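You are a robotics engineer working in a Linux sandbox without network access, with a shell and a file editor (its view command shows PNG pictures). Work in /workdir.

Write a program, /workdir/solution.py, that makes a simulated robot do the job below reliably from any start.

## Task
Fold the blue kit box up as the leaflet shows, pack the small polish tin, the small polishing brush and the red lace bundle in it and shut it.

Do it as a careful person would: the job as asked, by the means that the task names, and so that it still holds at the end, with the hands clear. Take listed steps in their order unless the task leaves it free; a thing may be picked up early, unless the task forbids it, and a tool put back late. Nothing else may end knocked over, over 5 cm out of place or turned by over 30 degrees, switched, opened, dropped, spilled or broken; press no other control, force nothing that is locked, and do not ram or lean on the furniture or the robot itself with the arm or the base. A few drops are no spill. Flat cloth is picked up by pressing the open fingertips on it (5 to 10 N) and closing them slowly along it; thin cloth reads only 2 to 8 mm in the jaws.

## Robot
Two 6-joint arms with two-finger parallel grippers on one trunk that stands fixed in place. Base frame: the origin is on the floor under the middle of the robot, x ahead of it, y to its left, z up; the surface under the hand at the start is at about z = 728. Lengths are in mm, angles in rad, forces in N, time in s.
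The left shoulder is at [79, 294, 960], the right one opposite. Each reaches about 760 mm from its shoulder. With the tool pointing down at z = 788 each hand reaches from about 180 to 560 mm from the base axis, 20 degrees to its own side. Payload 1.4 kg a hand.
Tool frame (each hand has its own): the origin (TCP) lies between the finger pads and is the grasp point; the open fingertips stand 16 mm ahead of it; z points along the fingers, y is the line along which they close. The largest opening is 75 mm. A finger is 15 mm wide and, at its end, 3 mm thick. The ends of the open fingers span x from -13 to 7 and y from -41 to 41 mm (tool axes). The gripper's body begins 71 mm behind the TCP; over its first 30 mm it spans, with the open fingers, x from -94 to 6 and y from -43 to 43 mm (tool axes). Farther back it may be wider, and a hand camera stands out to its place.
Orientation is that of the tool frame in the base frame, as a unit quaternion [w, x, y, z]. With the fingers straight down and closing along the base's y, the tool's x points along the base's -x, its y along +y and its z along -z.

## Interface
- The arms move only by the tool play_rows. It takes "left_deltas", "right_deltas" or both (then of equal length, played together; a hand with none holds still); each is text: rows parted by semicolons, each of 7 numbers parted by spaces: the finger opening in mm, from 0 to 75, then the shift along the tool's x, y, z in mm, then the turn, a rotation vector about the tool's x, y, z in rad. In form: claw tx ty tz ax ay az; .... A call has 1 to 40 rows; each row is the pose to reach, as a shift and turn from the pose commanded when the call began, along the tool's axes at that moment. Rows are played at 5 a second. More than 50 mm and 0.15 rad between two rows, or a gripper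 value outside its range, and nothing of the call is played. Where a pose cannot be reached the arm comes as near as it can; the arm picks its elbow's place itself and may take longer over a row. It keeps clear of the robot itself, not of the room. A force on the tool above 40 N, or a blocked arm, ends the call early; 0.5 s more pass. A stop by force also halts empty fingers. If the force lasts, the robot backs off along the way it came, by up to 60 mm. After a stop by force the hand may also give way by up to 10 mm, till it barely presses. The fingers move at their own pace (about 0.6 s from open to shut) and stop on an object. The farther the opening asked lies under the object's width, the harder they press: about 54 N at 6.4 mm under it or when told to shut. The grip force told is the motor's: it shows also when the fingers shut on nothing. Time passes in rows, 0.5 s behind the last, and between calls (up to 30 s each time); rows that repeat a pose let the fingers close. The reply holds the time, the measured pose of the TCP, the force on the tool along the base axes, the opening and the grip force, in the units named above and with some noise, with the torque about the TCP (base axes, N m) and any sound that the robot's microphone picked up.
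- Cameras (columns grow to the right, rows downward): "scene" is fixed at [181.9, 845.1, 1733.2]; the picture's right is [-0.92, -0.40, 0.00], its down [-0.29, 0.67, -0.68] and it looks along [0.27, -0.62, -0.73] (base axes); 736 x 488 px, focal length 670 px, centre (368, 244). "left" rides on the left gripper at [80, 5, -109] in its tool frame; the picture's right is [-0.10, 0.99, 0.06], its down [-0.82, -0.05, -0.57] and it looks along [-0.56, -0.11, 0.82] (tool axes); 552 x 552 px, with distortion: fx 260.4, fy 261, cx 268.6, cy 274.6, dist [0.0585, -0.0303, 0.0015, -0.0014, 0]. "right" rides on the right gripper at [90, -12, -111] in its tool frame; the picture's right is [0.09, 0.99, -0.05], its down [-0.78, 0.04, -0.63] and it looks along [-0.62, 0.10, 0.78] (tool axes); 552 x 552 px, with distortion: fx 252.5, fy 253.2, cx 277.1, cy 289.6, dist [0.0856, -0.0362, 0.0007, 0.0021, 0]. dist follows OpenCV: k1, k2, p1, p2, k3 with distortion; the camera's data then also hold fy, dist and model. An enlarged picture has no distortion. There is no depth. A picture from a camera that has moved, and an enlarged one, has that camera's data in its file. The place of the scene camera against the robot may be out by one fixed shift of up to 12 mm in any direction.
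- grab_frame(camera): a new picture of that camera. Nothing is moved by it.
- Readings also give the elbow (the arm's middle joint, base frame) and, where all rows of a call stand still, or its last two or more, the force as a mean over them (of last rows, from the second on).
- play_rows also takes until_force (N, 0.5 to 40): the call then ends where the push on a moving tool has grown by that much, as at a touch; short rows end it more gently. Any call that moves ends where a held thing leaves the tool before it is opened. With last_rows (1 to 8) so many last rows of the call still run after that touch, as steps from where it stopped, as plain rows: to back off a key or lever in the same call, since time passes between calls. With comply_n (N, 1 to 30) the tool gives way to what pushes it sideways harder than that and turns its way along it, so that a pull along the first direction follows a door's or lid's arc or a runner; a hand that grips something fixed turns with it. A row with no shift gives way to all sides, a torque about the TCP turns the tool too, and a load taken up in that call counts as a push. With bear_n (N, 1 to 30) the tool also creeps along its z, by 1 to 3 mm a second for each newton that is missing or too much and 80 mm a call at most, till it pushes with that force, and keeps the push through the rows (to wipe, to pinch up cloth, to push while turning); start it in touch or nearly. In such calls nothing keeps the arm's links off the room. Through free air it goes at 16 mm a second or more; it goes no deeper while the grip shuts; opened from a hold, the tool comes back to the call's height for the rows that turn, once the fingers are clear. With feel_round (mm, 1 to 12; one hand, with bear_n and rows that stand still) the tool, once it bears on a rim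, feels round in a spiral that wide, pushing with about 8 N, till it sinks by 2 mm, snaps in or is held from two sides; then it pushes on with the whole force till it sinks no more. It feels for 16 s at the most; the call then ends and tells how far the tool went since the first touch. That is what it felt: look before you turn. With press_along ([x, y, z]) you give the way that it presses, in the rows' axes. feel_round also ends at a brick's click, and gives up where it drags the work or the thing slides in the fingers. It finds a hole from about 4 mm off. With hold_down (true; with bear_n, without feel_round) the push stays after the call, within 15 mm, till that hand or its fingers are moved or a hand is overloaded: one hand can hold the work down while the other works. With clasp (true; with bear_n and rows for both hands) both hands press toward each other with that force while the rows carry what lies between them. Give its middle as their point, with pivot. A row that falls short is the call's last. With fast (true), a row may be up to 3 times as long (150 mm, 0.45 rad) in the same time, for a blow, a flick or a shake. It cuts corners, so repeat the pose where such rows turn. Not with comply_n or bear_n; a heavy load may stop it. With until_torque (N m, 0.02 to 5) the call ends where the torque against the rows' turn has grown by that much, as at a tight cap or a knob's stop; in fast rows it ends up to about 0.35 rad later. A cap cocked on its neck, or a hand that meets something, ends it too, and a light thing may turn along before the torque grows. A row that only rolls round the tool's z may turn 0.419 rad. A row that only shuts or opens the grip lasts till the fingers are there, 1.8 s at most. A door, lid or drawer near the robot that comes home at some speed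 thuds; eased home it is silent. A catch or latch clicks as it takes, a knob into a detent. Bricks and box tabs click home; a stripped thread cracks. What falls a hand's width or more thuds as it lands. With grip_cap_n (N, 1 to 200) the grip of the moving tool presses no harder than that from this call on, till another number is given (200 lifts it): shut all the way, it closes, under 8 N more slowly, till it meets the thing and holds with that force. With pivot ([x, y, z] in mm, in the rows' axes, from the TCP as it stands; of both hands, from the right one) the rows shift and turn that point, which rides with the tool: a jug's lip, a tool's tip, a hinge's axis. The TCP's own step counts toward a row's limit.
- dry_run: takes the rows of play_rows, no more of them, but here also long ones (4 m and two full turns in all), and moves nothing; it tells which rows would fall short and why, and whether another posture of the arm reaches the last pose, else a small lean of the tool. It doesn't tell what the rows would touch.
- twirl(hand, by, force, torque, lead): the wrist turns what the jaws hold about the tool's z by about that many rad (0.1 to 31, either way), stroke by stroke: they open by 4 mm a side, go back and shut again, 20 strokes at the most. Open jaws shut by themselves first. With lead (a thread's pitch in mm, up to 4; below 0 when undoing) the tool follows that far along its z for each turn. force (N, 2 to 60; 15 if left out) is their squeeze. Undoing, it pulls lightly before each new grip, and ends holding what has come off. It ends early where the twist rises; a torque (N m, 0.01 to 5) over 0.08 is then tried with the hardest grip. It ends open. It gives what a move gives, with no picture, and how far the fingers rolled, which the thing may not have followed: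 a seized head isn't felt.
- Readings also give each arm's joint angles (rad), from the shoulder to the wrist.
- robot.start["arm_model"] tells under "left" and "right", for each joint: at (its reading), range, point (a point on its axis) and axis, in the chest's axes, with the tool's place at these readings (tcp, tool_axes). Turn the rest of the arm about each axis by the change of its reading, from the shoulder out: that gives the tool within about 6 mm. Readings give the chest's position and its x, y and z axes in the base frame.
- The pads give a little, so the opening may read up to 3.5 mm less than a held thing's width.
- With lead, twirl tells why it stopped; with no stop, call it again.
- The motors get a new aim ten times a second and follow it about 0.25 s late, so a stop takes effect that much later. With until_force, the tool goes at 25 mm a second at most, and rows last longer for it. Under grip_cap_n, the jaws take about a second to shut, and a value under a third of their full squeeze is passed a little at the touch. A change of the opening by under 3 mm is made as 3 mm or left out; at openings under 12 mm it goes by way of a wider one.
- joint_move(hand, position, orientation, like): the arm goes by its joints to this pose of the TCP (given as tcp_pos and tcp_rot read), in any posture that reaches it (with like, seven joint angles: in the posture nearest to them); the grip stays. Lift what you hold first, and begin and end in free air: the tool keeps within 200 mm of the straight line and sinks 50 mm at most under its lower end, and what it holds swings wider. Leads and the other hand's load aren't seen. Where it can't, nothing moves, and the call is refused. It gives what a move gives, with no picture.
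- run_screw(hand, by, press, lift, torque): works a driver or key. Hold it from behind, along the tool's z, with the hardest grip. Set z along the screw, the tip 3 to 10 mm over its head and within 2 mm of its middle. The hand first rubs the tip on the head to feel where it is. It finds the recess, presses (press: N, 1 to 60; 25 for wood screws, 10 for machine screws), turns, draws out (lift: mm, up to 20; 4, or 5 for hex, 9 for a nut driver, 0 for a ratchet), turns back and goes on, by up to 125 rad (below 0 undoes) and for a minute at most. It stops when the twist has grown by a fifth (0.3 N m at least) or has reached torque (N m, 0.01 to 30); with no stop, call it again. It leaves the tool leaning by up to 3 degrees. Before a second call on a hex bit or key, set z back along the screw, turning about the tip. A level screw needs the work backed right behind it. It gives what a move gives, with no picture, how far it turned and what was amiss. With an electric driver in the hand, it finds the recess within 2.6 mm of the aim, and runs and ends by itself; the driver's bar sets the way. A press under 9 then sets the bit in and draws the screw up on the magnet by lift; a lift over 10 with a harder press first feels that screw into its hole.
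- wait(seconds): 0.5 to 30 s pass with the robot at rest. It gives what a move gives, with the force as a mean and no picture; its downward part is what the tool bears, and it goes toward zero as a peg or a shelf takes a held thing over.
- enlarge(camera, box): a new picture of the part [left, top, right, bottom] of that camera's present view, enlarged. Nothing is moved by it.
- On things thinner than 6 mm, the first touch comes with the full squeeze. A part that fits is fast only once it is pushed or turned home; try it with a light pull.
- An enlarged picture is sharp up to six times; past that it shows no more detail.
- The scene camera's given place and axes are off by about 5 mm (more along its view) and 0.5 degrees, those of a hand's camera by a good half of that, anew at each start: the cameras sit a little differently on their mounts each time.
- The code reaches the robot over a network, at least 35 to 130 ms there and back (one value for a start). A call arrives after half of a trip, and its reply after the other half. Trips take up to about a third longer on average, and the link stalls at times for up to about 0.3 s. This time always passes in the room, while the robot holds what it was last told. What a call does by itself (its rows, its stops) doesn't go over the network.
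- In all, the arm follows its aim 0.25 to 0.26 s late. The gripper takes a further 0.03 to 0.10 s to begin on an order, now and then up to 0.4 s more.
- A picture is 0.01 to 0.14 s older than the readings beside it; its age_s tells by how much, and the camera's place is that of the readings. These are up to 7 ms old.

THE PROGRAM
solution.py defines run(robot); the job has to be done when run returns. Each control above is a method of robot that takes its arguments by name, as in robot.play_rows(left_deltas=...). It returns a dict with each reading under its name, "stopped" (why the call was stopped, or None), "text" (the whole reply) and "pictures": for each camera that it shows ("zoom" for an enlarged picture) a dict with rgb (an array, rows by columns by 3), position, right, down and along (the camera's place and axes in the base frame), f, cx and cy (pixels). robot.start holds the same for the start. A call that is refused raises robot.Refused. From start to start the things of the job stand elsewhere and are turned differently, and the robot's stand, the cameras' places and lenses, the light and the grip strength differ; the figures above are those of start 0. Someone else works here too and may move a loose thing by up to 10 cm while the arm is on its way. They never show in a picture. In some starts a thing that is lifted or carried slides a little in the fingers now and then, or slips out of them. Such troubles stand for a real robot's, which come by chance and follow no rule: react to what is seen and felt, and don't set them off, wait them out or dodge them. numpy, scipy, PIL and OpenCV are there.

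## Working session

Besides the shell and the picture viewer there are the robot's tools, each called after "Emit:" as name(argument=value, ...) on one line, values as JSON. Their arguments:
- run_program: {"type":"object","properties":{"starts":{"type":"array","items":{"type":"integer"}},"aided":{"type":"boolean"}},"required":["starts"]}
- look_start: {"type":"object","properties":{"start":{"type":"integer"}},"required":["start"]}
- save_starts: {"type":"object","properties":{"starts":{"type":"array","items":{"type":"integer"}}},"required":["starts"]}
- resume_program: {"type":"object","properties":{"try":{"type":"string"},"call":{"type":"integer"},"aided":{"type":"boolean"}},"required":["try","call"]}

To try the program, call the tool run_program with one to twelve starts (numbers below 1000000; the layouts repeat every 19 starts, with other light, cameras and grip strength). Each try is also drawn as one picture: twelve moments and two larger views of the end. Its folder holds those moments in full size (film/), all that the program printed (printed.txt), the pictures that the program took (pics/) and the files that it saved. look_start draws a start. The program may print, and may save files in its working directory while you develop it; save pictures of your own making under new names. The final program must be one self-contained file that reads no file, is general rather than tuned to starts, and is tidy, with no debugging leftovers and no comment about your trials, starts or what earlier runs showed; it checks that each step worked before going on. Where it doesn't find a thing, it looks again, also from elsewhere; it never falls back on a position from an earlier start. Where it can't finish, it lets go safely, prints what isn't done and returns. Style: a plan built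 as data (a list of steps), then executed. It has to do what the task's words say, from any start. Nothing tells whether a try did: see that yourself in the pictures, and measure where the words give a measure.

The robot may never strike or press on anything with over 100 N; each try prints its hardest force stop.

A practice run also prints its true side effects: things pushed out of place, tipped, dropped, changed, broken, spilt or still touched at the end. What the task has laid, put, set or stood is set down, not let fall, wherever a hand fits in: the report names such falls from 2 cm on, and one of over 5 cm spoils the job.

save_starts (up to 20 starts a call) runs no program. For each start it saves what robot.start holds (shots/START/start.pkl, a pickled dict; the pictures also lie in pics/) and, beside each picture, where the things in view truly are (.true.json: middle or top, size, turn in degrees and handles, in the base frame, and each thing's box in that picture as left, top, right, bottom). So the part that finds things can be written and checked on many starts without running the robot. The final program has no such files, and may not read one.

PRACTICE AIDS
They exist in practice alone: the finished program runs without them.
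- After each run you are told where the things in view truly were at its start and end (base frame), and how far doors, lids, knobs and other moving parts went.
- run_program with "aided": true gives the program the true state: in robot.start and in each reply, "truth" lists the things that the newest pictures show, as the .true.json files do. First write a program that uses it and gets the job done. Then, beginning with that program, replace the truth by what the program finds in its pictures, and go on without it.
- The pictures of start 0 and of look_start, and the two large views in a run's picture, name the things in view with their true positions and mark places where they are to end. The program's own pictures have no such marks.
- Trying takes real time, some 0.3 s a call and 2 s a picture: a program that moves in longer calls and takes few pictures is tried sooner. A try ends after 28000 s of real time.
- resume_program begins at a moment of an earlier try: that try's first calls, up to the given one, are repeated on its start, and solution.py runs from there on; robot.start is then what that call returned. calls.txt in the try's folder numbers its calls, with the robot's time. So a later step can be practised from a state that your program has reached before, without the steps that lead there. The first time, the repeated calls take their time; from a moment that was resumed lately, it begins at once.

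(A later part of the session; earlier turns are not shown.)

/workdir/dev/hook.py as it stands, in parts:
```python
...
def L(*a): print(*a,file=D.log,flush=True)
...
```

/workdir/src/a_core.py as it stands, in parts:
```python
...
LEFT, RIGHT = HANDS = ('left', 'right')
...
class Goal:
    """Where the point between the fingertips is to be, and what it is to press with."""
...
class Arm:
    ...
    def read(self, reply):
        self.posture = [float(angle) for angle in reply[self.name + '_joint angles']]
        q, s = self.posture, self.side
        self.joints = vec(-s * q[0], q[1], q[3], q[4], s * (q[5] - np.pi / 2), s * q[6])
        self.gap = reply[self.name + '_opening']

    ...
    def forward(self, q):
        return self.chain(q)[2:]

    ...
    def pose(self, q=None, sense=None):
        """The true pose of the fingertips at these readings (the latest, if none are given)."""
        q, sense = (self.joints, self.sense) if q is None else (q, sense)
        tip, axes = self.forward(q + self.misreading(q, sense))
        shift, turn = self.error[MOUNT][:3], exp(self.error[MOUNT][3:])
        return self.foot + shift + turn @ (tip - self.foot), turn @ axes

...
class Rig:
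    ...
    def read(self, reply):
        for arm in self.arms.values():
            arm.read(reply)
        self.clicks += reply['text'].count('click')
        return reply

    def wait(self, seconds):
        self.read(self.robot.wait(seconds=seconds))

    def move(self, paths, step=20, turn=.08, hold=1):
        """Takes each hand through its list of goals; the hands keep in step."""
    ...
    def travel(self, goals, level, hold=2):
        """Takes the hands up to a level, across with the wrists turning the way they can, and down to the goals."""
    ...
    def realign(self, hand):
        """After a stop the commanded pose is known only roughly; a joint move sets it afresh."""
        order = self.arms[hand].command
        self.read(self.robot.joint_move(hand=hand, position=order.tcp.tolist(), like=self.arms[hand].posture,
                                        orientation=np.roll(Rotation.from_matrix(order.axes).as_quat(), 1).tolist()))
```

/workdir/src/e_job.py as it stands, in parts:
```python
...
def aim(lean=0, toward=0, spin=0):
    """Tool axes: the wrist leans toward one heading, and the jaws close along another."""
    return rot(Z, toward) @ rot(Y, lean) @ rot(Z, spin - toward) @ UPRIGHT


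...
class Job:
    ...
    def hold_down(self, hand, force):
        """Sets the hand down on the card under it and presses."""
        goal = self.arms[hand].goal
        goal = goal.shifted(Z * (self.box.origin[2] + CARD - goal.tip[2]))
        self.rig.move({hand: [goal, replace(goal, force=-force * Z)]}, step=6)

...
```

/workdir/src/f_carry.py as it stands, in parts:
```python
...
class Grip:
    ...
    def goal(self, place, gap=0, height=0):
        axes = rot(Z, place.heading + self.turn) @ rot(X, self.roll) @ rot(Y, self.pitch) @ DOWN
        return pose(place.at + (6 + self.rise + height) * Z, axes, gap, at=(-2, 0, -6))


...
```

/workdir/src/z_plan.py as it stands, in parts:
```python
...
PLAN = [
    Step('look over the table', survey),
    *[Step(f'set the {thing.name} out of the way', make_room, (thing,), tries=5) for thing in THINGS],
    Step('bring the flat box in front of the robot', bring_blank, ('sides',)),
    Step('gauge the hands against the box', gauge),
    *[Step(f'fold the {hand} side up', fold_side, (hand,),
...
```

```bash
cd /workdir; cat src/g_prepare.py src/f_carry.py; cat dev/e2.py; cat dev/hook.py dev/mk.py
```

```text
# ------------------------------------------------------------ getting ready

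GAUGING = [pose((130, 0, 120), aim(0, 0, 20)), pose((130, -40, 60), aim(10, 0, 90)), pose((100, 0, 80), aim(45, 20, 20)),
           pose((130, 150, 70), aim(45, -30, 40)), pose((110, 40, 100), aim(35, -50, 40)), pose((110, 30, 50), aim(20, -40, -10))]


def around(half):
    """Points all along a symmetric outline."""
    corners = np.array(symmetric(half), float)
    return np.concatenate([np.linspace(a, b, 1 + int(np.linalg.norm(b - a) / 20), endpoint=False)
                           for a, b in zip(corners, np.roll(corners, -1, 0))])


BLANK_ZONE = around([(92, -163), (141, -110), (141, 100), (129, 214), (77, 271)])
FINGER_ZONE = around([(92, -163), (165, -115), (165, 115), (129, 214), (77, 271)])
HAND_ZONE = around([(100, -170), (190, -125), (222, -15), (222, 95), (195, 235), (100, 275)])
RIM_SPOTS = vec((132, 178), (-118, 119), (-144, -55), (-95, -134))      # a finger here turns the blank to the left


def survey(job):
    views = job.look_from(SURVEY, TABLE_FRAME)
    fit = find_blank(views, job.doubts, TABLE_FRAME.origin[2])
    job.box, job.doubts = fit.box, {arm: fit.doubt(arm) for arm in job.doubts}
    job.places = find_things(views, job.box, {})
    seek(job, [SEARCH])
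    job.table = TableMap(views, job.box, job.places)
    choose_stations(job)
    choose_turning_point(job)


def choose_stations(job):
    """Where the box is to stand for the sides, for the front wall and for the lid."""
    def overhang(*corner):
        return table.short(table.inland, origins[:, None] + TABLE_FRAME.spread(symmetric([corner])), 0)

    table = job.table
    origins = Grid((382, 8), 46, 4).xy.reshape(-1, 2)
    crowding = 20 * table.short(table.room, origins[:, None] + TABLE_FRAME.spread(FINGER_ZONE), 10)
    stretch = np.maximum(origins[:, 0] + .35 * np.abs(origins[:, 1] - 10) - 388, 0)
    sides = origins[np.argmin(np.linalg.norm(origins - (406, 10), axis=1) + crowding + 4 * overhang(40, -105) + 10 * overhang(165, -15))]
    lid = origins[np.argmin(np.linalg.norm(origins - sides, axis=1) + crowding + 10 * stretch + 15 * overhang(95, -62))]
    spots = {'sides': sides, 'front': (max(sides[0], 406), sides[1]), 'lid': lid}
    job.stations = {name: Box((*spot, job.box.origin[2]), -90) for name, spot in spots.items()}


def way_through(start, turning_point, end):
    """Poses of the blank as it slides to the turning point, turns there and slides on."""
    turn, via = wrap(end.yaw - start.yaw), vec(*turning_point, start.origin[2])
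    return ([start.with_middle(middle, start.yaw) for middle in np.linspace(start.middle, via, 4)]
            + [start.with_middle(via, start.yaw + part) for part in np.linspace(0, turn, 2 + int(abs(turn) / 10))]
            + [start.with_middle(middle, end.yaw) for middle in np.linspace(via, end.middle, 4)])


def choose_turning_point(job):
    def cost(point):
        swept = np.concatenate([box.spread(BLANK_ZONE) for box in way_through(start, point, end)[1:]])
        return (30 * table.short(table.room, swept, 15) + 10 * table.short(table.inland, point[None], 90)
                + 5 * max(np.linalg.norm(point - (420, 0)) - 130, 0) + 20 * max(350 - point[0], 0) + table.short(things, swept, 10)
                + np.hypot(np.linalg.norm(point - start.middle[:2]), np.linalg.norm(point - end.middle[:2])))

    table, start, end = job.table, job.box, job.stations['sides']
    things = table.away_from(job.outlines())
    job.turning_point = min(Grid((start.middle + end.middle) / 2, 120, 12).xy.reshape(-1, 2), key=cost)


def parking_places(job, thing, needed):
    """For each hand, the best free places near the thing."""
    table, place = job.table, job.places[thing]
    others = table.away_from(job.outlines(thing))
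    spots, found = Grid((440, 0), vec(190, 560), 8).xy.reshape(-1, 2), {hand: [] for hand in HANDS}
    for heading in place.heading + np.arange(0, 180, 30):
        outlines = spots[:, None] + Place(np.zeros(3), heading).outline(thing)
        cost = (np.linalg.norm(spots - place.at[:2], axis=1) + .2 * abs(wrap(2 * (heading - place.heading)))
                + 30 * table.short(needed, outlines, 12) + 30 * table.short(table.inland, outlines, 30)
                + 30 * table.short(np.minimum(table.room, others), outlines, 22) + 5 * table.short(table.headroom, outlines, 60))
        for hand, arm in job.arms.items():
            total = cost + 10 * np.maximum(np.abs(np.linalg.norm(spots - arm.foot[:2], axis=1) - 370) - 130, 0)
            found[hand].append((total.min(), spots[total.argmin()], heading))
    return {hand: [Place(vec(*spot, place.at[2]), heading + turn) for cost, spot, heading in sorted(options, key=lambda o: o[0])
                   for turn in (0, 180) if cost < min(o[0] for o in options) + 120] for hand, options in found.items()}


def make_room(job, thing):
    """Sets the thing aside if it lies where the blank or the hands will pass."""
    seek(job)
    way = way_through(job.box, job.turning_point, job.stations['sides'])
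    needed = job.table.away_from([box.spread(BLANK_ZONE) for box in way] + [box.spread(HAND_ZONE) for box in job.stations.values()])
    if job.table.short(needed, job.places[thing].outline(thing), 3):
        move_thing(job, thing, parking_places(job, thing, needed), LOW, 16)


def touching(job, hand, point, axes):
    axes = placed(TABLE_FRAME, hand, pose(Z, axes)).axes
    return job.arms[hand].eased(Goal(vec(*point[:2], job.box.origin[2]), axes, 0))


def lean_of(goal):
    return np.degrees(np.arccos(min(-goal.axes[2, 2], 1)))


def stroke(job, hand, goals, press):
    """Draws the fingertips through the goals while they press down."""
    path = [goals[0], replace(goals[0], force=-press * Z)]
    for last, goal in zip(goals, goals[1:]):
        force = press * (.5 * unit(goal.tip - last.tip) - Z)
        path += [replace(last.towards(goal, .3), force=force), replace(goal, force=force)]
    job.rig.move({hand: path}, step=12, hold=3)
    arm = job.arms[hand]
    for _ in range(3):
        lag = (goals[-1].tip - arm.pose()[0]) * (1, 1, 0)
        if np.linalg.norm(lag) > 4 and arm.strain(arm.goal.shifted(limit(lag, 15))) < 14:
            job.rig.move({hand: [replace(arm.goal, tip=arm.goal.tip + limit(lag, 15))]}, step=6, hold=2)
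    job.rig.move({hand: [replace(goals[-1], force=-.6 * press * Z), goals[-1], goals[-1].shifted(20 * Z)]})


def drag_blank(job, shift):
    """One hand presses on the blank, near its middle, and draws it along."""
    middle = job.box.middle[:2] + 20 * unit(shift)
    hand = LEFT if middle[1] + shift[1] / 2 > 0 else RIGHT
    ways = [[touching(job, hand, middle + (ahead, 0) + share * shift, aim(10, 0, 30)) for share in (0, 1.08)]
            for ahead in (0, 25, -25, 50, -50, 75, -75)]
    goals = min(ways, key=lambda way: sum(job.arms[hand].strain(goal) + max(lean_of(goal) - 16, 0) for goal in way))
    job.rig.travel({hand: goals[0].shifted(15 * Z), OTHER[hand]: placed(TABLE_FRAME, OTHER[hand], ASIDE)}, job.box.origin[2] + 70)
    stroke(job, hand, goals, 10)


def turn_blank(job, by):
    """One hand pins the blank's middle while the other pushes its rim round, as far as is easy."""
    box, options = job.box, []
    for hand, spot, share in product(HANDS, RIM_SPOTS, (1, .7, .4)):
        arm, pin = job.arms[hand], touching(job, OTHER[hand], box.middle, aim(35, 0, 30))
        points = np.array([box.with_middle(box.middle, box.yaw + turn).spread(spot * (np.sign(by), 1))
                           for turn in np.linspace(-4 * np.sign(by), share * by, 2 + int(abs(share * by) / 10))])
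        goals = [touching(job, hand, point, aim(0, 0, 90)) for point in points]
        room = min(clearance(arm.balls(goal), job.arms[OTHER[hand]].balls(pin)) for goal in goals)
        aside = (SIDE[hand] * (points[:, 1] - box.middle[1])).min()
        options.append((job.table.short(job.table.inland, points, 20) + max(map(arm.strain, goals)) + max(18 - room, 0)
                        + max(map(lean_of, goals)) - 10 * share - .08 * aside, hand, goals, pin))
    _, hand, goals, pin = min(options, key=lambda option: option[0])
    job.rig.travel({hand: goals[0].shifted(15 * Z), OTHER[hand]: pin.shifted(15 * Z)}, box.origin[2] + 70)
    job.hold_down(OTHER[hand], 8)
    job.rig.move({hand: goals[:1]}, step=6, hold=0)
    level = job.feel_table(hand)
    stroke(job, hand, [goal.shifted(level * Z) for goal in goals], 2.5)
    job.ease_off(OTHER[hand])


def find_blank_again(job):
    ahead = np.clip(job.box.middle[0] - 40, 330, 420)
    views = job.look_from([pose((140, ahead, 170), aim(0, 0, 15))], TABLE_FRAME)
    job.box = refit_box(match_silhouette(job.box, views, 170, range(-69, 70, 3))[0], views)


def bring_blank(job, name):
    """Draws the blank to where it has room to turn, turns it and draws it on to a station."""
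    station = job.stations[name]
    for slack in np.linspace(1, 2.2, 16):
        find_blank_again(job)
        turn = wrap(station.yaw - job.box.yaw)
        shift = (station.middle[:2] if abs(turn) < 15 else job.turning_point) - job.box.middle[:2]
        if abs(turn) > 3 * slack and np.linalg.norm(shift) < 30:
            turn_blank(job, np.clip(turn, -62, 62))
        elif np.linalg.norm(shift) > 6 * slack:
            drag_blank(job, limit(shift, 140))
        else:
            job.station = name
            return
    raise Failed('the flat box does not follow the hands')


def gauge(job):
    """Learns from pictures of the blank, and by touching it, where the fingertips truly are."""
    fit = fit_blank(job.box, job.look_from(GAUGING, job.box, 50), job.doubts, 3)
    job.travel(both(pose((120, 0, 15), aim())), 50)
    job.move(both([pose((120, 0, 0), aim()), pose((120, 0, 0), aim(), 0, -3 * Z)]), step=5, hold=3)
    for arm in job.arms.values():
        fit.touch(arm, CARD - .3)
    job.doubts = {arm: fit.doubt(arm) for arm in job.doubts}
    job.move(both([pose((120, 0, CARD), aim()), pose((120, 0, 25), aim())]))


# ---------------------------------------------------------- carrying things

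LOW, HIGH = 32.0, 66.0                      # things are carried this high over the table, and over the box's wall


@dataclass
class Grip:
    """A way to hold a thing: the hand, its heading against the thing's, and its lean along and across the thing."""
    hand: str
    turn: float
    pitch: float
    roll: float
    rise: float                             # of the fingertips over the thing's underside

    def goal(self, place, gap=0, height=0):
        axes = rot(Z, place.heading + self.turn) @ rot(X, self.roll) @ rot(Y, self.pitch) @ DOWN
        return pose(place.at + (6 + self.rise + height) * Z, axes, gap, at=(-2, 0, -6))


def choose_grip(job, thing, targets):
    """The easiest grip that takes the thing from where it lies to one of each hand's targets, and that target."""
    def trouble(goal):
        _, _, elbow, _, _, twist = arm.solve(goal)
        return 20 * arm.strain(goal) + 80 * max(.9 - elbow, 0) + 3 * abs(twist) + 5 * max(4 - clearance(arm.balls(goal), card), 0)

    place, card, wide, best = job.places[thing], job.box.raised_card(), thing.size[1] + 12, (np.inf, None, None)
    rolls = range(-10, 11, 10) if thing.round else range(-20, 21, 10)
    leans = sorted(product(range(-40, 31, 10), rolls), key=lambda lean: abs(lean[0]) + 3 * abs(lean[1]))
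    for (pitch, roll), (hand, arm), turn in product(leans, job.arms.items(), range(0, 360, 30 if thing.round else 180)):
        grip = Grip(hand, turn, pitch, roll, 2 + abs(roll) / 4)
        cost = trouble(grip.goal(place, wide)) + abs(pitch) + 3 * abs(roll) + .1 * abs(place.at[1] - arm.foot[1])
        for rank, target in enumerate(targets[hand] if cost < best[0] else ()):
            option = cost + trouble(replace(grip, roll=0).goal(target, wide)) + .1 * rank, grip, target
            best = min(best, option, key=lambda choice: choice[0])
    return best[1:]


def seek(job, rounds=(SURVEY, SEARCH)):
    """Looks over the table, and from other places in each round, as long as a thing's place is not known."""
    for poses in rounds:
        if len(job.places) < len(THINGS):
            job.places = find_things(job.look_from(poses, TABLE_FRAME), job.box, job.places)
    missing = [thing.name for thing in THINGS if thing not in job.places]
    if missing:
        raise Failed('not seen: ' + ', '.join(missing))


def lies_as_seen(job, thing, grip):
    """Brings the hand over the thing and finds it anew; tells whether the grip still suits."""
    arm, helper, last = job.arms[grip.hand], OTHER[grip.hand], job.places.pop(thing)
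    grid = Grid(last.at, 125, 3)
    for shift in vec((0, 0, 65), (-30, 30, 110), (-30, -30, 110)):
        job.rig.travel({grip.hand: arm.eased(grip.goal(last, 75).shifted(shift)), helper: placed(TABLE_FRAME, helper, ASIDE)},
                       last.at[2] + 100, hold=4)
        views = job.snap([grip.hand])
        if last.boxed:
            place = find_in_box(thing, views, job.box, job.outlines())
        else:
            place = find_thing(thing, views, grid, job.box.origin[2], distance_to(grid.paint(job.outlines()), grid) > 5)
        if place:
            place.heading = last.heading + (0 if thing.round else wrap(2 * (place.heading - last.heading)) / 2)
            job.places[thing] = place
            return (np.linalg.norm(place.at - last.at) < 25 and abs(place.heading - last.heading) < 12
                    and arm.strain(grip.goal(place)) < arm.strain(grip.goal(last)) + 3)
    raise Failed(f'the {thing.name} is no longer where it was seen')


def set_down(job, thing, grip, place, height, spare):
    """Takes the held thing to the place at this height, lowers it with care and opens the jaws by the spare."""
    arm, above = job.arms[grip.hand], grip.goal(place, 0, height)
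    job.rig.travel({grip.hand: arm.eased(above)}, above.tip[2], hold=1)
    for lower in np.linspace(height, 0, int(height / 16) + 1)[1:]:
        job.rig.move({grip.hand: [grip.goal(place, 0, lower)]}, step=8, hold=1 + (lower == 0))
        if arm.lag()[2] < -12:
            raise Failed(f'something is in the way of the {thing.name}')
    if arm.gap > 10:
        job.places[thing] = place
    opening = min(arm.gap + spare, 75)
    job.rig.move({grip.hand: [grip.goal(place, opening)]}, hold=3)
    job.rig.move({grip.hand: [arm.eased(grip.goal(place, opening, 60))]}, step=12)


def take_hold(job, thing, grip, place):
    """Sets the open fingers down on both sides of the thing and shuts them."""
    hand, arm, wide = grip.hand, job.arms[grip.hand], min(thing.size[1] + (14 if place.boxed else 28), 75)
    job.rig.move({hand: [arm.eased(grip.goal(place, wide, 50)), grip.goal(place, wide)]}, step=10)
    off = job.feel_table(hand) + 1
    if off > 11:
        raise Failed(f'the fingers do not get down beside the {thing.name}')
    job.rig.move({hand: [grip.goal(place, wide, off), grip.goal(place, 0, off - abs(grip.roll) / 4)]}, hold=5)
    if not 10 < arm.gap < thing.size[1] + 8:
        raise Failed(f'the {thing.name} is not between the fingers')


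def move_thing(job, thing, targets, height, spare, gate=None):
    """Carries the thing to the easiest of the targets; it is kept low as far as the gate."""
    for _ in range(4):
        grip, target = choose_grip(job, thing, targets)
        if lies_as_seen(job, thing, grip):
            break
    else:
        del job.places[thing]
        raise Failed(f'the {thing.name} is seen somewhere else each time')
    arm, place, level = job.arms[grip.hand], job.places.pop(thing), replace(grip, roll=0)
    take_hold(job, thing, grip, place)
    try:
        if gate:
            job.rig.travel({grip.hand: level.goal(Place(gate(place), target.heading), 0, LOW)}, grip.goal(place, 0, LOW).tip[2], hold=0)
        set_down(job, thing, level, target, height, spare)
    except Failed:
        job.rig.wait(1)
        if arm.gap > 10 and thing not in job.places:
            set_down(job, thing, grip, place, height, spare)
        raise
    if thing not in job.places:
        raise Failed(f'the {thing.name} slipped out')


def is_packed(job, thing):
    """Whether the thing lies on the box's floor, clear of where the wings and the flap go."""
    outline = (job.places[thing].outline(thing) - job.box.origin[:2]) @ job.box.axes[:2, :2]
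    return job.places[thing].boxed and (np.abs(outline - (0, 5)) < (88, 59)).all()


def berths(job, thing, hand):
    """The best free spot for the thing in the box, at the headings that it may have there."""
    def cost(option):
        x, y, turn = option
        outline = Place(job.box.spread(vec(x, y)), job.box.yaw + turn).outline(thing)
        room = min([sample(others, grid.cells(outline)).min(), 14])
        return min(abs(x + SIDE[hand] * thing.column), abs(abs(x) - thing.column) + 10) + abs(y - 4) + (90 - turn) - 15 * room

    grid = Grid(job.box.origin, 130, 2)
    others = distance_to(grid.paint(job.outlines(thing)), grid)
    x, y, turn = min([*product(range(-60, 61, 5), [4], [90]), *product(range(-35, 36, 5), range(-26, 35, 10), [0])], key=cost)
    turns = sorted(range(-150, 181, 30), key=abs) if thing.round else (0, 180)
    return [Place(job.box.origin + job.box.axes @ (x, y, CARD), job.box.yaw + turn + more, True) for more in turns]


def take_stock(job):
    """Looks what lies in the box, and seeks on the table what is missing."""
    views = job.look({})
    job.places = {thing: place for thing, place in job.places.items() if not place.boxed}
    for thing in [thing for thing in THINGS if thing not in job.places]:
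        place = find_in_box(thing, views, job.box, job.outlines())
        if place:
            job.places[thing] = place
    seek(job)


def pack(job, *things):
    """Sees to it that these things lie in the box."""
    def gate(place):
        return job.box.origin + job.box.axes @ (175 * np.sign((place.at - job.box.origin) @ job.box.axes[:, 0]), -10, 0)

    take_stock(job)
    for thing in things:
        if not is_packed(job, thing):
            far = np.linalg.norm(job.places[thing].at - job.box.origin) > 190
            move_thing(job, thing, {hand: berths(job, thing, hand) for hand in HANDS}, HIGH, 10, gate if far else None)
            take_stock(job)
    for thing in things:
        if not is_packed(job, thing):
            raise Failed(f'the {thing.name} is not seen lying well inside the box')

def fold_side(job, hand):
  for hand,lean,N in VARIANTS:
    helper = OTHER[hand]
    job.travel({helper: pose((46, 0, 20), aim(33, 0, 90), 20), hand: pose((150, 0, 25), aim())})
    job.hold_down(helper, 28)
    held=job.arms[helper].goal
    def on_edge(angle, inward, upward, out=45):
        return pose(SIDE_HINGE.at(angle, out - .35 * inward, -1.5), aim(lean-angle / 2), 0, SIDE_HINGE.axes(angle) @ (-inward, upward, 0), FINGER_BACK)
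    job.move({hand: [on_edge(0, 0, 0, 53).shifted(12 * Z), on_edge(0, 0, 0, 52), on_edge(0, 0, -3, 50)]}, step=5)
    job.rig.move({hand: [placed(job.box,hand,g) for g in (on_edge(0, 4, -3), on_edge(0, N, -4))],helper:[held,replace(held,force=held.force+(N-9)*SIDE[hand]*Y)]}, step=4, hold=2)
    s=''
    for angles in (0,7),(14,),(21,),(28,),(35,),(42,),(42,),(42,):
        job.move({hand: [on_edge(angle, N, min(.26 * angle, 5.5)) for angle in angles]}, step=30, turn=.14, hold=0)
        a=true_box(job).angles[hand+' side']; o,h,_=(job.where(hand)-SIDE_HINGE.point)@SIDE_HINGE.axes(a); s+=' %.0f(%.1f,%.1f)'%(a,o,h)
        if np.linalg.norm(job.arms[hand].lag())>15: break
    L('EXP',hand,lean,N,s,true_box(job).origin)
    job.rig.move({hand:[placed(job.box,hand,g) for g in (on_edge(42, 0, 0), on_edge(42, 0, 0, 70))],helper:[held]})
    job.ease_off(helper); L('EXP rest',true_box(job).angles[hand+' side'])
  raise StopIteration
PLAN[6].action=fold_side
VARIANTS=(RIGHT,0,11.5),(LEFT,0,15)

# ---- dev hook
import pickle,base64,io,types,sys,time
np.set_printoptions(precision=1,suppress=True,linewidth=200)
SHORT=lambda n:''.join(w[0] for w in n.split())
TNAME=lambda c:'blue kit box '+c.replace('wing','lid wing').replace('flap','lid flap')
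NAMES={'polish tin':'small polish tin','polishing brush':'small polishing brush','lace bundle':'red lace bundle'}
class D: pass
def L(*a): print(*a,file=D.log,flush=True)
def print(*a,_p=print,**k):
    _p(*a,**k)
    if 'file' not in k: L(*a)
class Count:
    def __init__(s,r): s.r=r; s.n=0; s.start=r.start; s.Refused=r.Refused; s.truth={}; s.note(r.start); s.clock=0
    def note(s,r):
        s.seen={t['name']:t for t in r.get('truth') or []}; s.truth.update(s.seen); s.clock=r.get('clock',s.__dict__.get('clock'))
        for l in r.get('text','').split('\n'):
            if 'heard' in l or 'stopped' in l or 'out of reach' in l: L('  >>',l[:260])
        return r
    def __getattr__(s,k):
        def f(**kw): s.n+=1; return s.note(getattr(s.r,k)(**kw))
        return f
class P(pickle.Pickler):
    def persistent_id(s,o):
        if isinstance(o,Count): return 'robot'
        if isinstance(o,(type,types.FunctionType)) and globals().get(o.__name__) is o: return o.__name__
        if isinstance(o,Thing): return [k for k in ('TIN','BRUSH','LACES') if globals()[k] is o][0]
class U(pickle.Unpickler):
    def persistent_load(s,k): return D.robot if k=='robot' else globals()[k]
def dumps(o):
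    import zlib
    f=io.BytesIO(); P(f,4).dump(o); return zlib.compress(f.getvalue())
def true_box(job):
    T=D.robot.truth; b=T.get('blue kit box')
    if not b: return None
    yaw=b['yaw']; ax=D.robot.seen.get('blue kit box front wall',{}).get('axis')
    if ax: yaw+=wrap(np.degrees(np.arctan2(ax[1],ax[0]))+180-yaw)
    return Box((*b['centre'][:2],b['foot_top_z'][0]),yaw,{c:T.get(TNAME(c),{}).get('now',0) for c in CREASES})
def compare(job,tag=''):
    t=true_box(job); b=job.box
    if b is None: return
    if t is None: return L('  fit',tag,b.origin,'%.1f'%b.yaw,' '.join('%s=%.0f'%(SHORT(c),b.angles[c]) for c in CREASES if abs(b.angles[c])>2))
    L('  fit',tag,t.origin,'%.1f'%t.yaw,'err',b.origin-t.origin,'%.1f'%wrap(b.yaw-t.yaw),' '.join('%s=%.0f'%(SHORT(c),t.angles[c])+('(%+.0f)'%(b.angles[c]-t.angles[c]) if abs(b.angles[c]-t.angles[c])>2.5 else '') for c in CREASES if abs(t.angles[c])>2 or abs(b.angles[c])>2.5))
def wrapm(cls,name):
    def deco(f):
        old=getattr(cls,name); setattr(cls,name,lambda s,*a,**k:f(old,s,*a,**k))
    return deco
@wrapm(Rig,'move')
def _(old,rig,paths,*a,**k):
    job=D.job; fr=sys._getframe(2); who=[]
    while fr and fr.f_code.co_name not in('succeeds','attempt','run'):
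        if fr.f_code.co_name not in('move','go','to','<lambda>','_'): who.append(fr.f_code.co_name[:9])
        fr=fr.f_back
    fine=subdivide({h:a.goal for h,a in rig.arms.items()},paths,20,.1); B={h:[rig.arms[h].balls(g) for g in fine[h]] for h in fine}; n=len(next(iter(B.values()))); warn=''
    bc=min(body_clearance(b) for h in B for b in B[h]); ac=min(clearance(*[B[h][i] if h in B else rig.arms[h].balls(rig.arms[h].goal) for h in HANDS]) for i in range(n))
    if bc<3: warn+=' !!body%.0f'%bc
    if ac<0: warn+=' !!arms%.0f'%ac
    for h in fine:
        q=np.array([rig.arms[h].solve(g) for g in fine[h]]); ex=np.maximum(q-JOINT_HIGH,JOINT_LOW-q).max(0)
        if ex.max()>0: warn+=' !!%sJ%d+%.2f'%(h[0],ex.argmax()+1,ex.max())
    try: old(rig,paths,*a,**k)
    finally:
        s=''
        if job.box is not None:
            for h in paths:
                a=rig.arms[h]; r=lambda v:','.join('%.0f'%x for x in v)
                s+=' %s(%s lag %s%s g%.1f)'%(h[0],r(job.where(h)),r(job.local(h,a.goal.tip-a.pose()[0])),' F '+r(job.local(h,a.goal.force)) if a.goal.force.any() else '',a.gap)
        t=true_box(job)
        if t:
            s+=''.join(' %s=%.0f'%(SHORT(c),t.angles[c]) for c in CREASES if abs(t.angles[c]-D.last.angles[c])>1.5)
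            for c in CREASES:
                if abs(t.angles[c]-D.last.angles[c])>1.5: D.last.angles[c]=t.angles[c]
            if np.linalg.norm((t.origin-D.last.origin)[:2])>1.5 or abs(t.yaw-D.last.yaw)>1: s+=' box%.0f,%.0f,%.1f'%(*t.origin[:2],t.yaw); D.last.origin,D.last.yaw=t.origin,t.yaw
        L('   ',D.robot.n,who[0] if who else '',s.replace('-0,','0,').replace('-0 ','0 ')+warn)
@wrapm(View,'__init__')
def _(old,v,pic,arm,other):
    old(v,pic,arm,other); v.n=D.robot.n
    D.shots[D.robot.n]=(arm.name,{k:x for k,x in pic.items() if k!='rgb'},{a.name:(a.joints,a.sense,a.gap,a.error) for a in (arm,other)},dict(D.robot.truth),dict(D.robot.seen),D.k,D.job.box and (D.job.box.origin.copy(),D.job.box.yaw,dict(D.job.box.angles)))
    pickle.dump(D.shots,open('shots.pkl','wb'))
@wrapm(Job,'look')
def _(old,job,expected):
    D.looks[D.robot.n]=expected; pickle.dump(D.looks,open('looks.pkl','wb'))
    r=old(job,expected); compare(job,D.robot.n); t=true_box(job)
    if CHEAT and t: job.box=Box((*t.origin[:2]+job.__dict__.setdefault('off',job.box.origin[:2]-t.origin[:2]),job.box.origin[2]),t.yaw+job.__dict__.setdefault('offy',job.box.yaw-t.yaw),t.angles)
    return r
_attempt=attempt
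def attempt(job,step):
    D.job=job; D.k=k=PLAN.index(step); L('##',k,step.name,'t=%.0f'%D.robot.clock,'cpu %.0f'%time.process_time())
    if k>=STOP: raise StopIteration
    r=_attempt(job,step); compare(job,'end')
    if k==0: L('  stations',[s.origin[:2] for s in job.stations.values()],job.turning_point)
    open(f'ck{k+1}_{D.robot.n}.pkl','wb').write(dumps(job)); return r
def run(robot):
    import zlib
    D.log=open('log.txt','w'); D.robot=robot=Count(robot); D.last=Box((0,0,0),0); D.shots={}; D.looks={}; k=0
    if STATE: job=U(io.BytesIO(zlib.decompress(base64.b64decode(STATE)))).load(); robot.n,k=STATE_AT
    else: job=Job(robot)
    if not hasattr(job,'station'): job.station=None if k<5 else 'sides' if k<12 else 'front' if k<17 else 'lid'
    try: execute(job,PLAN[k:])
    except StopIteration: pass
    L('## end t=%.0f'%robot.clock,'calls',robot.n)
_find_thing=find_thing
def find_thing(thing,views,grid,z,*a):
    p=_find_thing(thing,views,grid,z,*a); t=D.robot.truth.get(NAMES[thing.name])
    L('  find',thing.name,len(views),p and (p.at[:2],int(p.heading)),t and (t['centre'],t['yaw']),p and t and (p.at-t['centre'])[:2]); return p
"""mk.py [extra dev files] [@run:step] [:stop] [final] -> solution.py from src/*.py (+ hook.py unless 'final')"""
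import sys,base64,glob,re
src=''.join(open(f).read() for f in sorted(glob.glob('/workdir/src/[a-z]_*.py'))); st='\nSTATE=None\n'; stop=99
for a in sys.argv[1:]:
    if a[0]=='@':
        r,k=a[1:].split(':'); r,_,n=r.partition('.'); d=glob.glob(f'/workdir/runs/{int(r):03d}_*'+(f'start{n}' if n else ''))[0]; f=glob.glob(f'{d}/ck{k}_*.pkl')[0]; n=int(re.findall(r'_(\d+)\.pkl',f)[0])
        st=f'\nSTATE={base64.b64encode(open(f,"rb").read())!r}\nSTATE_AT=({n},{k})\n'; print('resume',d.split('/')[-1],'call',n)
    elif a[0]==':': stop=int(a[1:])
    elif a=='cheat': pass
    elif a!='final': src+=open(f'/workdir/dev/{a}.py').read()
if 'final' not in sys.argv: src+=open('/workdir/dev/hook.py').read()+st+f'STOP={stop}\nCHEAT={"cheat" in sys.argv}\n'
open('/workdir/solution.py','w').write(src); compile(src,'s','exec')
```

```bash
cd /workdir; cat dev/lg.sh dev/ed.py; dev/lg.sh 69.50 4 5 | cut -c1-230 | tail -70; head -3 runs/069_start50/calls.txt | cut -c1-300
```

```text
#!/bin/bash
# lg.sh run [from [to]] : summary or detailed log of steps
r=${1%%.*}; n=; [[ $1 == *.* ]] && n=start${1##*.}
f=$(ls -d /workdir/runs/$(printf %03d $r)_*$n | head -1)/log.txt
if [ -z "$2" ]; then echo "== $f"; awk '/^##/{s=$2; next} /fit [0-9]/{ if ($0 ~ /\([+-][0-9][0-9]|\([+-][6-9]/) print s, $0; next} /fit end/{e=$0; next} /^    [0-9]/{ if ($0 ~ /!!/) {match($0,/!!.*/); print s, $1, $2, substr($0,RSTART)}; next} {print s, $0} END{print e}' $f | cut -c1-200
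else awk -v a=$2 -v b=${3:-$2} '/^##/{s=$2+0} s>=a&&s<=b&&!/fit end/' $f | cut -c1-190; fi
import re,os
os.chdir('/workdir')
def sub(f,a,b,n=1):
    s=open(f).read(); assert a in s,(f,a); open(f,'w').write(s.replace(a,b) if n==0 else s.replace(a,b,n))
def between(f,a,b,new):
    s=open(f).read(); i=s.index(a); j=s.index(b,i) if b else len(s); open(f,'w').write(s[:i]+new+s[j:])
A,B,C,D,E,F,G,H,I,P=['src/'+f for f in sorted(os.listdir('src')) if f.endswith('.py')]
## 4 bring the flat box in front of the robot t=75 cpu 32
    29 travel  l(56,102,168 lag -1,0,1 g0.0) r(-331,137,169 lag -2,-1,-1 g0.0)
    32 travel  l(18,54,11 lag 2,-2,4 g0.0) r(-511,240,201 lag 0,0,-2 g0.0)
    33 stroke  l(124,40,3 lag 0,5,-3 F 5,0,-10 g0.0) box494,129,101.0
    34 stroke  l(128,40,3 lag -3,10,-3 F 5,0,-10 g0.0) box495,125,101.0
    35 stroke  l(129,41,4 lag -7,14,-4 F 5,0,-10 g0.0)
    36 stroke  l(128,42,3 lag -10,18,-3 F 5,0,-10 g0.0)
    37 stroke  l(125,44,20 lag 0,2,0 g0.0)
    38 travel  l(56,102,170 lag -1,-1,-1 g0.0) r(-331,138,168 lag -2,-2,0 g0.0)
    41 travel  r(-113,132,13 lag 0,-5,2 g0.0) l(-3,54,11 lag 3,0,4 g0.0)
    42 hold_down  l(-3,53,3 lag 3,1,0 F 0,0,-8 g0.0)
    43 turn_blan  r(-113,130,0 lag 0,-3,0 g0.0)
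    44 feel_tabl  r(-111,129,-6 lag -2,-1,-4 F 0,0,-2 g0.0)
    45 stroke  r(-130,81,-9 lag -5,-17,3 F 0,-1,-2 g0.0) box507,137,111.7
    46 stroke  r(-133,67,-9 lag -6,-18,3 F 0,-1,-2 g0.0) box510,141,115.5
    47 stroke  r(-132,64,11 lag -2,-1,4 g0.0)
    48 ease_off  l(-5,49,18 lag 5,5,0 g0.0)
    49 travel  l(-34,87,167 lag -2,1,1 g0.0) r(-238,138,169 lag -2,-2,0 g0.0)
    52 travel  r(-113,129,14 lag 0,-2,1 g0.0) l(-3,55,11 lag 3,-1,4 g0.0)
    53 hold_down  l(-4,54,3 lag 4,0,0 F 0,0,-8 g0.0)
    54 turn_blan  r(-112,127,2 lag -1,0,-2 g0.0)
    55 feel_tabl  r(-112,127,-8 lag -1,0,-2 F 0,0,-2 g0.0)
    56 stroke  r(-127,91,-9 lag -7,-27,1 F 0,-1,-2 g0.0) box516,152,123.2
    57 stroke  r(-129,87,-1 lag -5,-24,13 g0.0) lbe=6
    58 ease_off  l(-2,49,19 lag 2,5,-1 g0.0) lbe=0
    59 travel  l(-43,79,167 lag 1,1,1 g0.0) r(-212,197,168 lag -1,0,1 g0.0)
    62 travel  l(-8,74,12 lag 3,-1,3 g0.0) r(-281,445,201 lag 1,-1,-3 g0.0)
    63 stroke  l(-14,110,3 lag 2,0,-3 F -1,5,-10 g0.0) box489,143,125.6
    64 stroke  l(-11,108,22 lag -1,3,-2 g0.0)
    65 travel  l(-46,86,167 lag -1,-1,1 g0.0) r(-187,239,169 lag 1,1,0 g0.0)
  >> right hand out of reach, approached as far as the arm can: row 16 (row 16: the arm would meet the other arm; short by 4.0 mm and 0.017 rad)
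    68 travel  r(138,166,72 lag 0,0,0 g0.0) l(-4,54,68 lag 4,0,-53 g0.0)
bring the flat box in front of the robot: a move was cut short (right hand out of reach, approached as far as the arm can: row 16 (row 16: the arm would meet the other arm; short by 4.0 mm a
    69 let_go  l(-1,51,122 lag -3,3,-54 g0.0) r(137,170,67 lag 1,-4,5 g0.0)
    70 let_go  l(-1,51,122 lag -3,3,-54 g0.0) r(137,170,67 lag 1,-4,5 g0.0)
    71 let_go  l(-19,38,150 lag -1,4,-53 g0.0) r(136,169,106 lag 0,0,0 g0.0)
    72 let_go  l(-165,-59,152 lag -1,1,-55 g0.0) r(-19,274,104 lag 2,1,2 g0.0)
    75 travel  l(-49,71,168 lag 0,-2,1 g0.0) r(-183,229,169 lag 2,-1,0 g0.0)
  >> right hand out of reach, approached as far as the arm can: row 16 (row 16: the arm would meet the other arm; short by 4.0 mm and 0.017 rad)
    78 travel  r(138,167,73 lag 0,0,0 g0.0) l(-3,53,67 lag 3,1,-52 g0.0)
bring the flat box in front of the robot: a move was cut short (right hand out of reach, approached as far as the arm can: row 16 (row 16: the arm would meet the other arm; short by 4.0 mm a
    79 let_go  l(0,50,120 lag -3,3,-53 g0.0) r(137,168,69 lag 2,-1,4 g0.0)
    80 let_go  l(0,50,120 lag -3,3,-53 g0.0) r(137,168,69 lag 2,-1,4 g0.0)
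    81 let_go  l(-17,39,149 lag -2,3,-53 g0.0) r(134,173,97 lag 3,-3,11 g0.0)
    82 let_go  l(-164,-61,150 lag -1,1,-53 g0.0) r(-18,275,104 lag 2,1,4 g0.0)
    85 travel  l(-49,68,168 lag 0,0,1 g0.0) r(-180,228,168 lag 0,0,1 g0.0)
  >> right hand out of reach, approached as far as the arm can: row 16 (row 16: the arm would meet the other arm; short by 6.0 mm and 0.017 rad)
    88 travel  r(138,167,73 lag 0,0,0 g0.0) l(-3,53,68 lag 3,1,-53 g0.0)
bring the flat box in front of the robot: a move was cut short (right hand out of reach, approached as far as the arm can: row 16 (row 16: the arm would meet the other arm; short by 6.0 mm a
    89 let_go  l(-1,51,123 lag -3,2,-55 g0.0) r(137,169,69 lag 1,-2,5 g0.0)
    90 let_go  l(0,51,124 lag -3,3,-55 g0.0) r(137,169,69 lag 1,-2,5 g0.0)
    91 let_go  l(-17,40,150 lag -2,2,-53 g0.0) r(133,173,96 lag 3,-3,12 g0.0)
    92 let_go  l(-165,-60,151 lag -1,0,-54 g0.0) r(-19,275,104 lag 4,1,4 g0.0)
Not done: bring the flat box in front of the robot; gauge the hands against the box; fold the right side up; fold the left side up; fold the right back ear in; fold the left back ear in; loo
1 4.2 s play_rows
2 4.5 s grab_frame
3 4.6 s grab_frame
```

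```bash
cd /workdir; cat > dev/e3.py <<'E'

def fold_side(job, hand):
  def F(tag):
    r=job.rig.read(job.rig.robot.wait(seconds=1)); L('EXP',tag,r['left_force'],r['left_tcp_pos'],r['right_force'],r['right_tcp_pos'])
  def zero(h):
    job.rig.read(job.rig.robot.play_rows(**{h+'_deltas':'%.1f 0 0 0 0 0 0;%.1f 0 0 0 0 0 0'%((job.arms[h].goal.gap,)*2)}))
  for case in 'abc':
    job.travel({LEFT: pose((66, 0, 20), aim(33, 0, 90), 20), RIGHT: pose((120, 0, 25), aim())})
    job.hold_down(LEFT, 20); F(case+' held')
    try:
        if case=='a': job.hold_down(RIGHT, 52)
        if case=='b':
            job.hold_down(RIGHT, 10); job.rig.move({LEFT:[job.arms[LEFT].goal],RIGHT:[replace(job.arms[RIGHT].goal,force=-52*Z)]})
    except Failed as e: L('EXP',e)
    F(case+' after')
    if case!='c': zero(LEFT); F(case+' zero')
    for h,arm in job.arms.items():
        arm.command = Goal(*arm.forward(arm.joints), arm.goal.gap); arm.goal = Goal(*arm.pose(), arm.goal.gap)
        try: job.rig.realign(h)
        except job.rig.robot.Refused as e: L('EXP refused',h,e)
    F(case+' realigned')
  raise StopIteration
PLAN[6].action=fold_side
E
python3 dev/mk.py e3 @69.51:6
```

```text
resume 069_start51 call 128
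```

Emit:
resume_program(try="069_start51", call=128, aided=true)

```text
start 51: the program ran to its end; ended at 322 s after 28 calls; force stops 2, the hardest at 42 N; side effects: kit box is still touched; picture: runs/072_start51/film.png
truly, at the start (base frame, mm): blue kit box middle [421.0, 99.0, 728.0], turned -144.0 degrees; small polish tin middle [624.0, 235.0, 736.0], turned -142.0 degrees; blue kit box inside top [422.0, 98.0, 729.0], turned -144.0 degrees; small polishing brush middle [331.0, -139.0, 737.0], turned -26.0 degrees; red lace bundle middle [494.0, 296.0, 735.0], turned 109.0 degrees; blue kit box inner wall middle [337.0, 213.0, 728.0], turned to 0.0 degrees (shut 90.0, open 0.0); blue kit box wall top middle [352.0, 192.0, 728.0], turned to -0.0 degrees (shut 90.0, open 0.0); blue kit box front wall middle [368.0, 171.0, 728.0], turned to -0.0 degrees (shut 90.0, open 0.0); blue kit box left front ear middle [462.0, 244.0, 728.0], turned to -0.0 degrees (shut 90.0, open 0.0); blue kit box right side middle [324.0, 29.0, 728.0], turned to 0.0 degrees (shut 90.0, open 0.0); blue kit box right back ear middle [377.0, -43.0, 728.0], turned to 0.0 degrees (shut 90.0, open 0.0); blue kit box right front ear middle [270.0, 103.0, 728.0], turned to -0.0 degrees (shut 90.0, open 0.0); blue kit box left side middle [517.0, 170.0, 728.0], turned to 0.0 degrees (shut 90.0, open 0.0); blue kit box right lid wing middle [437.0, -107.0, 728.0], turned to 0.0 degrees (shut 90.0, open 0.0); blue kit box back wall middle [473.0, 27.0, 728.0], turned to -0.0 degrees (shut 90.0, open 0.0); blue kit box left back ear middle [569.0, 98.0, 728.0], turned to 0.0 degrees (shut 90.0, open 0.0)
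truly, at the end (base frame, mm): blue kit box middle [384.0, 18.0, 728.0], turned -91.0 degrees; small polish tin middle [563.0, 296.0, 736.0], turned -143.0 degrees; blue kit box inside top [386.0, 18.0, 729.0], turned -91.0 degrees; small polishing brush middle [336.0, -237.0, 737.0], turned 2.0 degrees; red lace bundle middle [494.0, 296.0, 735.0], turned 109.0 degrees; blue kit box right side middle [382.0, -102.0, 728.0], turned to -0.0 degrees (shut 90.0, open 0.0); blue kit box left side middle [386.0, 137.0, 728.0], turned to 0.0 degrees (shut 90.0, open 0.0); blue kit box left front ear middle [294.0, 138.0, 728.0], turned to 0.1 degrees (shut 90.0, open 0.0); blue kit box right front ear middle [291.0, -100.0, 728.0], turned to 0.1 degrees (shut 90.0, open 0.0); blue kit box right back ear middle [471.0, -103.0, 728.0], turned to 0.3 degrees (shut 90.0, open 0.0); blue kit box left back ear middle [474.0, 135.0, 728.0], turned to 0.1 degrees (shut 90.0, open 0.0); blue kit box front wall middle [295.0, 19.0, 728.0], turned to 0.0 degrees (shut 90.0, open 0.0); blue kit box back wall middle [473.0, 16.0, 728.0], turned to 0.0 degrees (shut 90.0, open 0.0); blue kit box wall top middle [269.0, 19.0, 728.0], turned to 0.0 degrees (shut 90.0, open 0.0); blue kit box inner wall middle [244.0, 20.0, 728.0], turned to -0.0 degrees (shut 90.0, open 0.0); blue kit box right lid wing middle [558.0, -94.0, 728.0], turned to 0.0 degrees (shut 90.0, open 0.0)
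truly, parts that move: blue kit box inner wall turns from 90 (shut) to 0 (open) degrees: 0 at the start, 0 to 0 on the way, -0 at the end; blue kit box wall top turns from 90 (shut) to 0 (open) degrees: -0 at the start, -0 to -0 on the way, 0 at the end; blue kit box front wall turns from 90 (shut) to 0 (open) degrees: -0 at the start, -0 to -0 on the way, 0 at the end; blue kit box left front ear turns from 90 (shut) to 0 (open) degrees: -0 at the start, -0 to 0.1 on the way, 0.1 at the end; blue kit box right side turns from 90 (shut) to 0 (open) degrees: 0 at the start, 0 to 0 on the way, -0 at the end; blue kit box right back ear turns from 90 (shut) to 0 (open) degrees: 0 at the start, 0 to 0.3 on the way, 0.3 at the end; blue kit box right front ear turns from 90 (shut) to 0 (open) degrees: -0 at the start, -0 to 0.1 on the way, 0.1 at the end; blue kit box left side turns from 90 (shut) to 0 (open) degrees: 0 at the start, 0 to 0 on the way, 0 at the end
```

```bash
cd /workdir; cut -c1-220 runs/072_start51/log.txt
```

```text
## 6 fold the right side up t=0 cpu 0
    129 travel  l(68,-5,16 lag -2,5,4 g20.0) r(121,-2,23 lag -1,2,2 g0.0) box384,18,-90.6
    130 hold_down  l(69,-9,1 lag -3,9,2 F 0,0,-20 g20.0)
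EXP a held [-2.4, 2.1, 26.2] [375.2, 93.0, 742.4] [-0.1, 0.2, 1.3] [376.3, -95.6, 765.6]
  >> stopped in row 28 (right hand): the force on the tool passed its limit at 42 N (the readings are from after the stop); the commanded pose is now the measured one
    132 hold_down  r(124,-3,2 lag 0,0,0 g0.0)
EXP a move was cut short (stopped in row 28 (right hand): the force on the tool passed its limit at 42 N (the readings are from after the stop); the commanded pose is now the measured one)
EXP a after [-0.9, 1.0, 3.8] [378.9, 90.4, 746.4] [-1.8, -0.9, 4.1] [376.1, -97.6, 745.4]
EXP a zero [0.4, 0.3, 4.6] [378.9, 90.4, 746.4] [-1.3, -1.4, 5.0] [376.1, -97.6, 745.4]
EXP a realigned [1.1, 0.3, 2.3] [379.3, 90.6, 746.3] [-0.8, -0.5, 2.3] [376.5, -98.1, 746.4]
    139 travel  l(68,-3,16 lag -2,3,4 g20.0) r(119,-1,25 lag 1,1,0 g0.0)
    140 hold_down  l(72,-9,0 lag -6,9,3 F 0,0,-20 g20.0)
EXP b held [-1.7, 1.2, 26.6] [376.2, 95.6, 741.6] [0.2, -0.9, 1.2] [377.9, -93.4, 768.7]
    142 hold_down  r(120,-1,1 lag 0,1,2 F 0,0,-10 g0.0)
  >> stopped in row 19 (right hand): the force on the tool passed its limit at 42 N (the readings are from after the stop); the commanded pose is now the measured one
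    143 fold_side  l(68,-4,5 lag 0,0,0 g20.0) r(120,-1,2 lag 0,0,0 g0.0)
EXP a move was cut short (stopped in row 19 (right hand): the force on the tool passed its limit at 42 N (the readings are from after the stop); the commanded pose is now the measured one)
EXP b after [-0.2, 0.6, 4.4] [380.4, 92.4, 746.1] [-0.8, -0.1, 6.2] [377.5, -93.9, 745.5]
EXP b zero [0.3, 0.0, 3.9] [380.4, 92.4, 746.1] [-1.7, -1.5, 5.8] [377.5, -93.9, 745.5]
EXP b realigned [-0.3, 1.2, 2.7] [380.6, 92.5, 746.2] [-0.5, 0.2, 1.5] [377.8, -94.4, 746.5]
    150 travel  l(70,-3,15 lag -4,3,5 g20.0) r(119,-1,26 lag 1,1,-1 g0.0)
    151 hold_down  l(71,-7,0 lag -5,7,3 F 0,0,-20 g20.0)
EXP c held [-2.1, 1.5, 27.9] [376.9, 94.9, 741.1] [0.3, 1.3, 2.0] [377.9, -94.1, 768.7]
EXP c after [-1.9, 1.4, 26.8] [376.9, 94.9, 741.1] [0.5, 0.2, 2.3] [377.9, -94.1, 768.7]
EXP c realigned [0.5, 0.3, 4.2] [381.5, 92.1, 746.0] [0.5, -0.2, -0.1] [378.1, -93.9, 769.3]
## end t=322 calls 156
```

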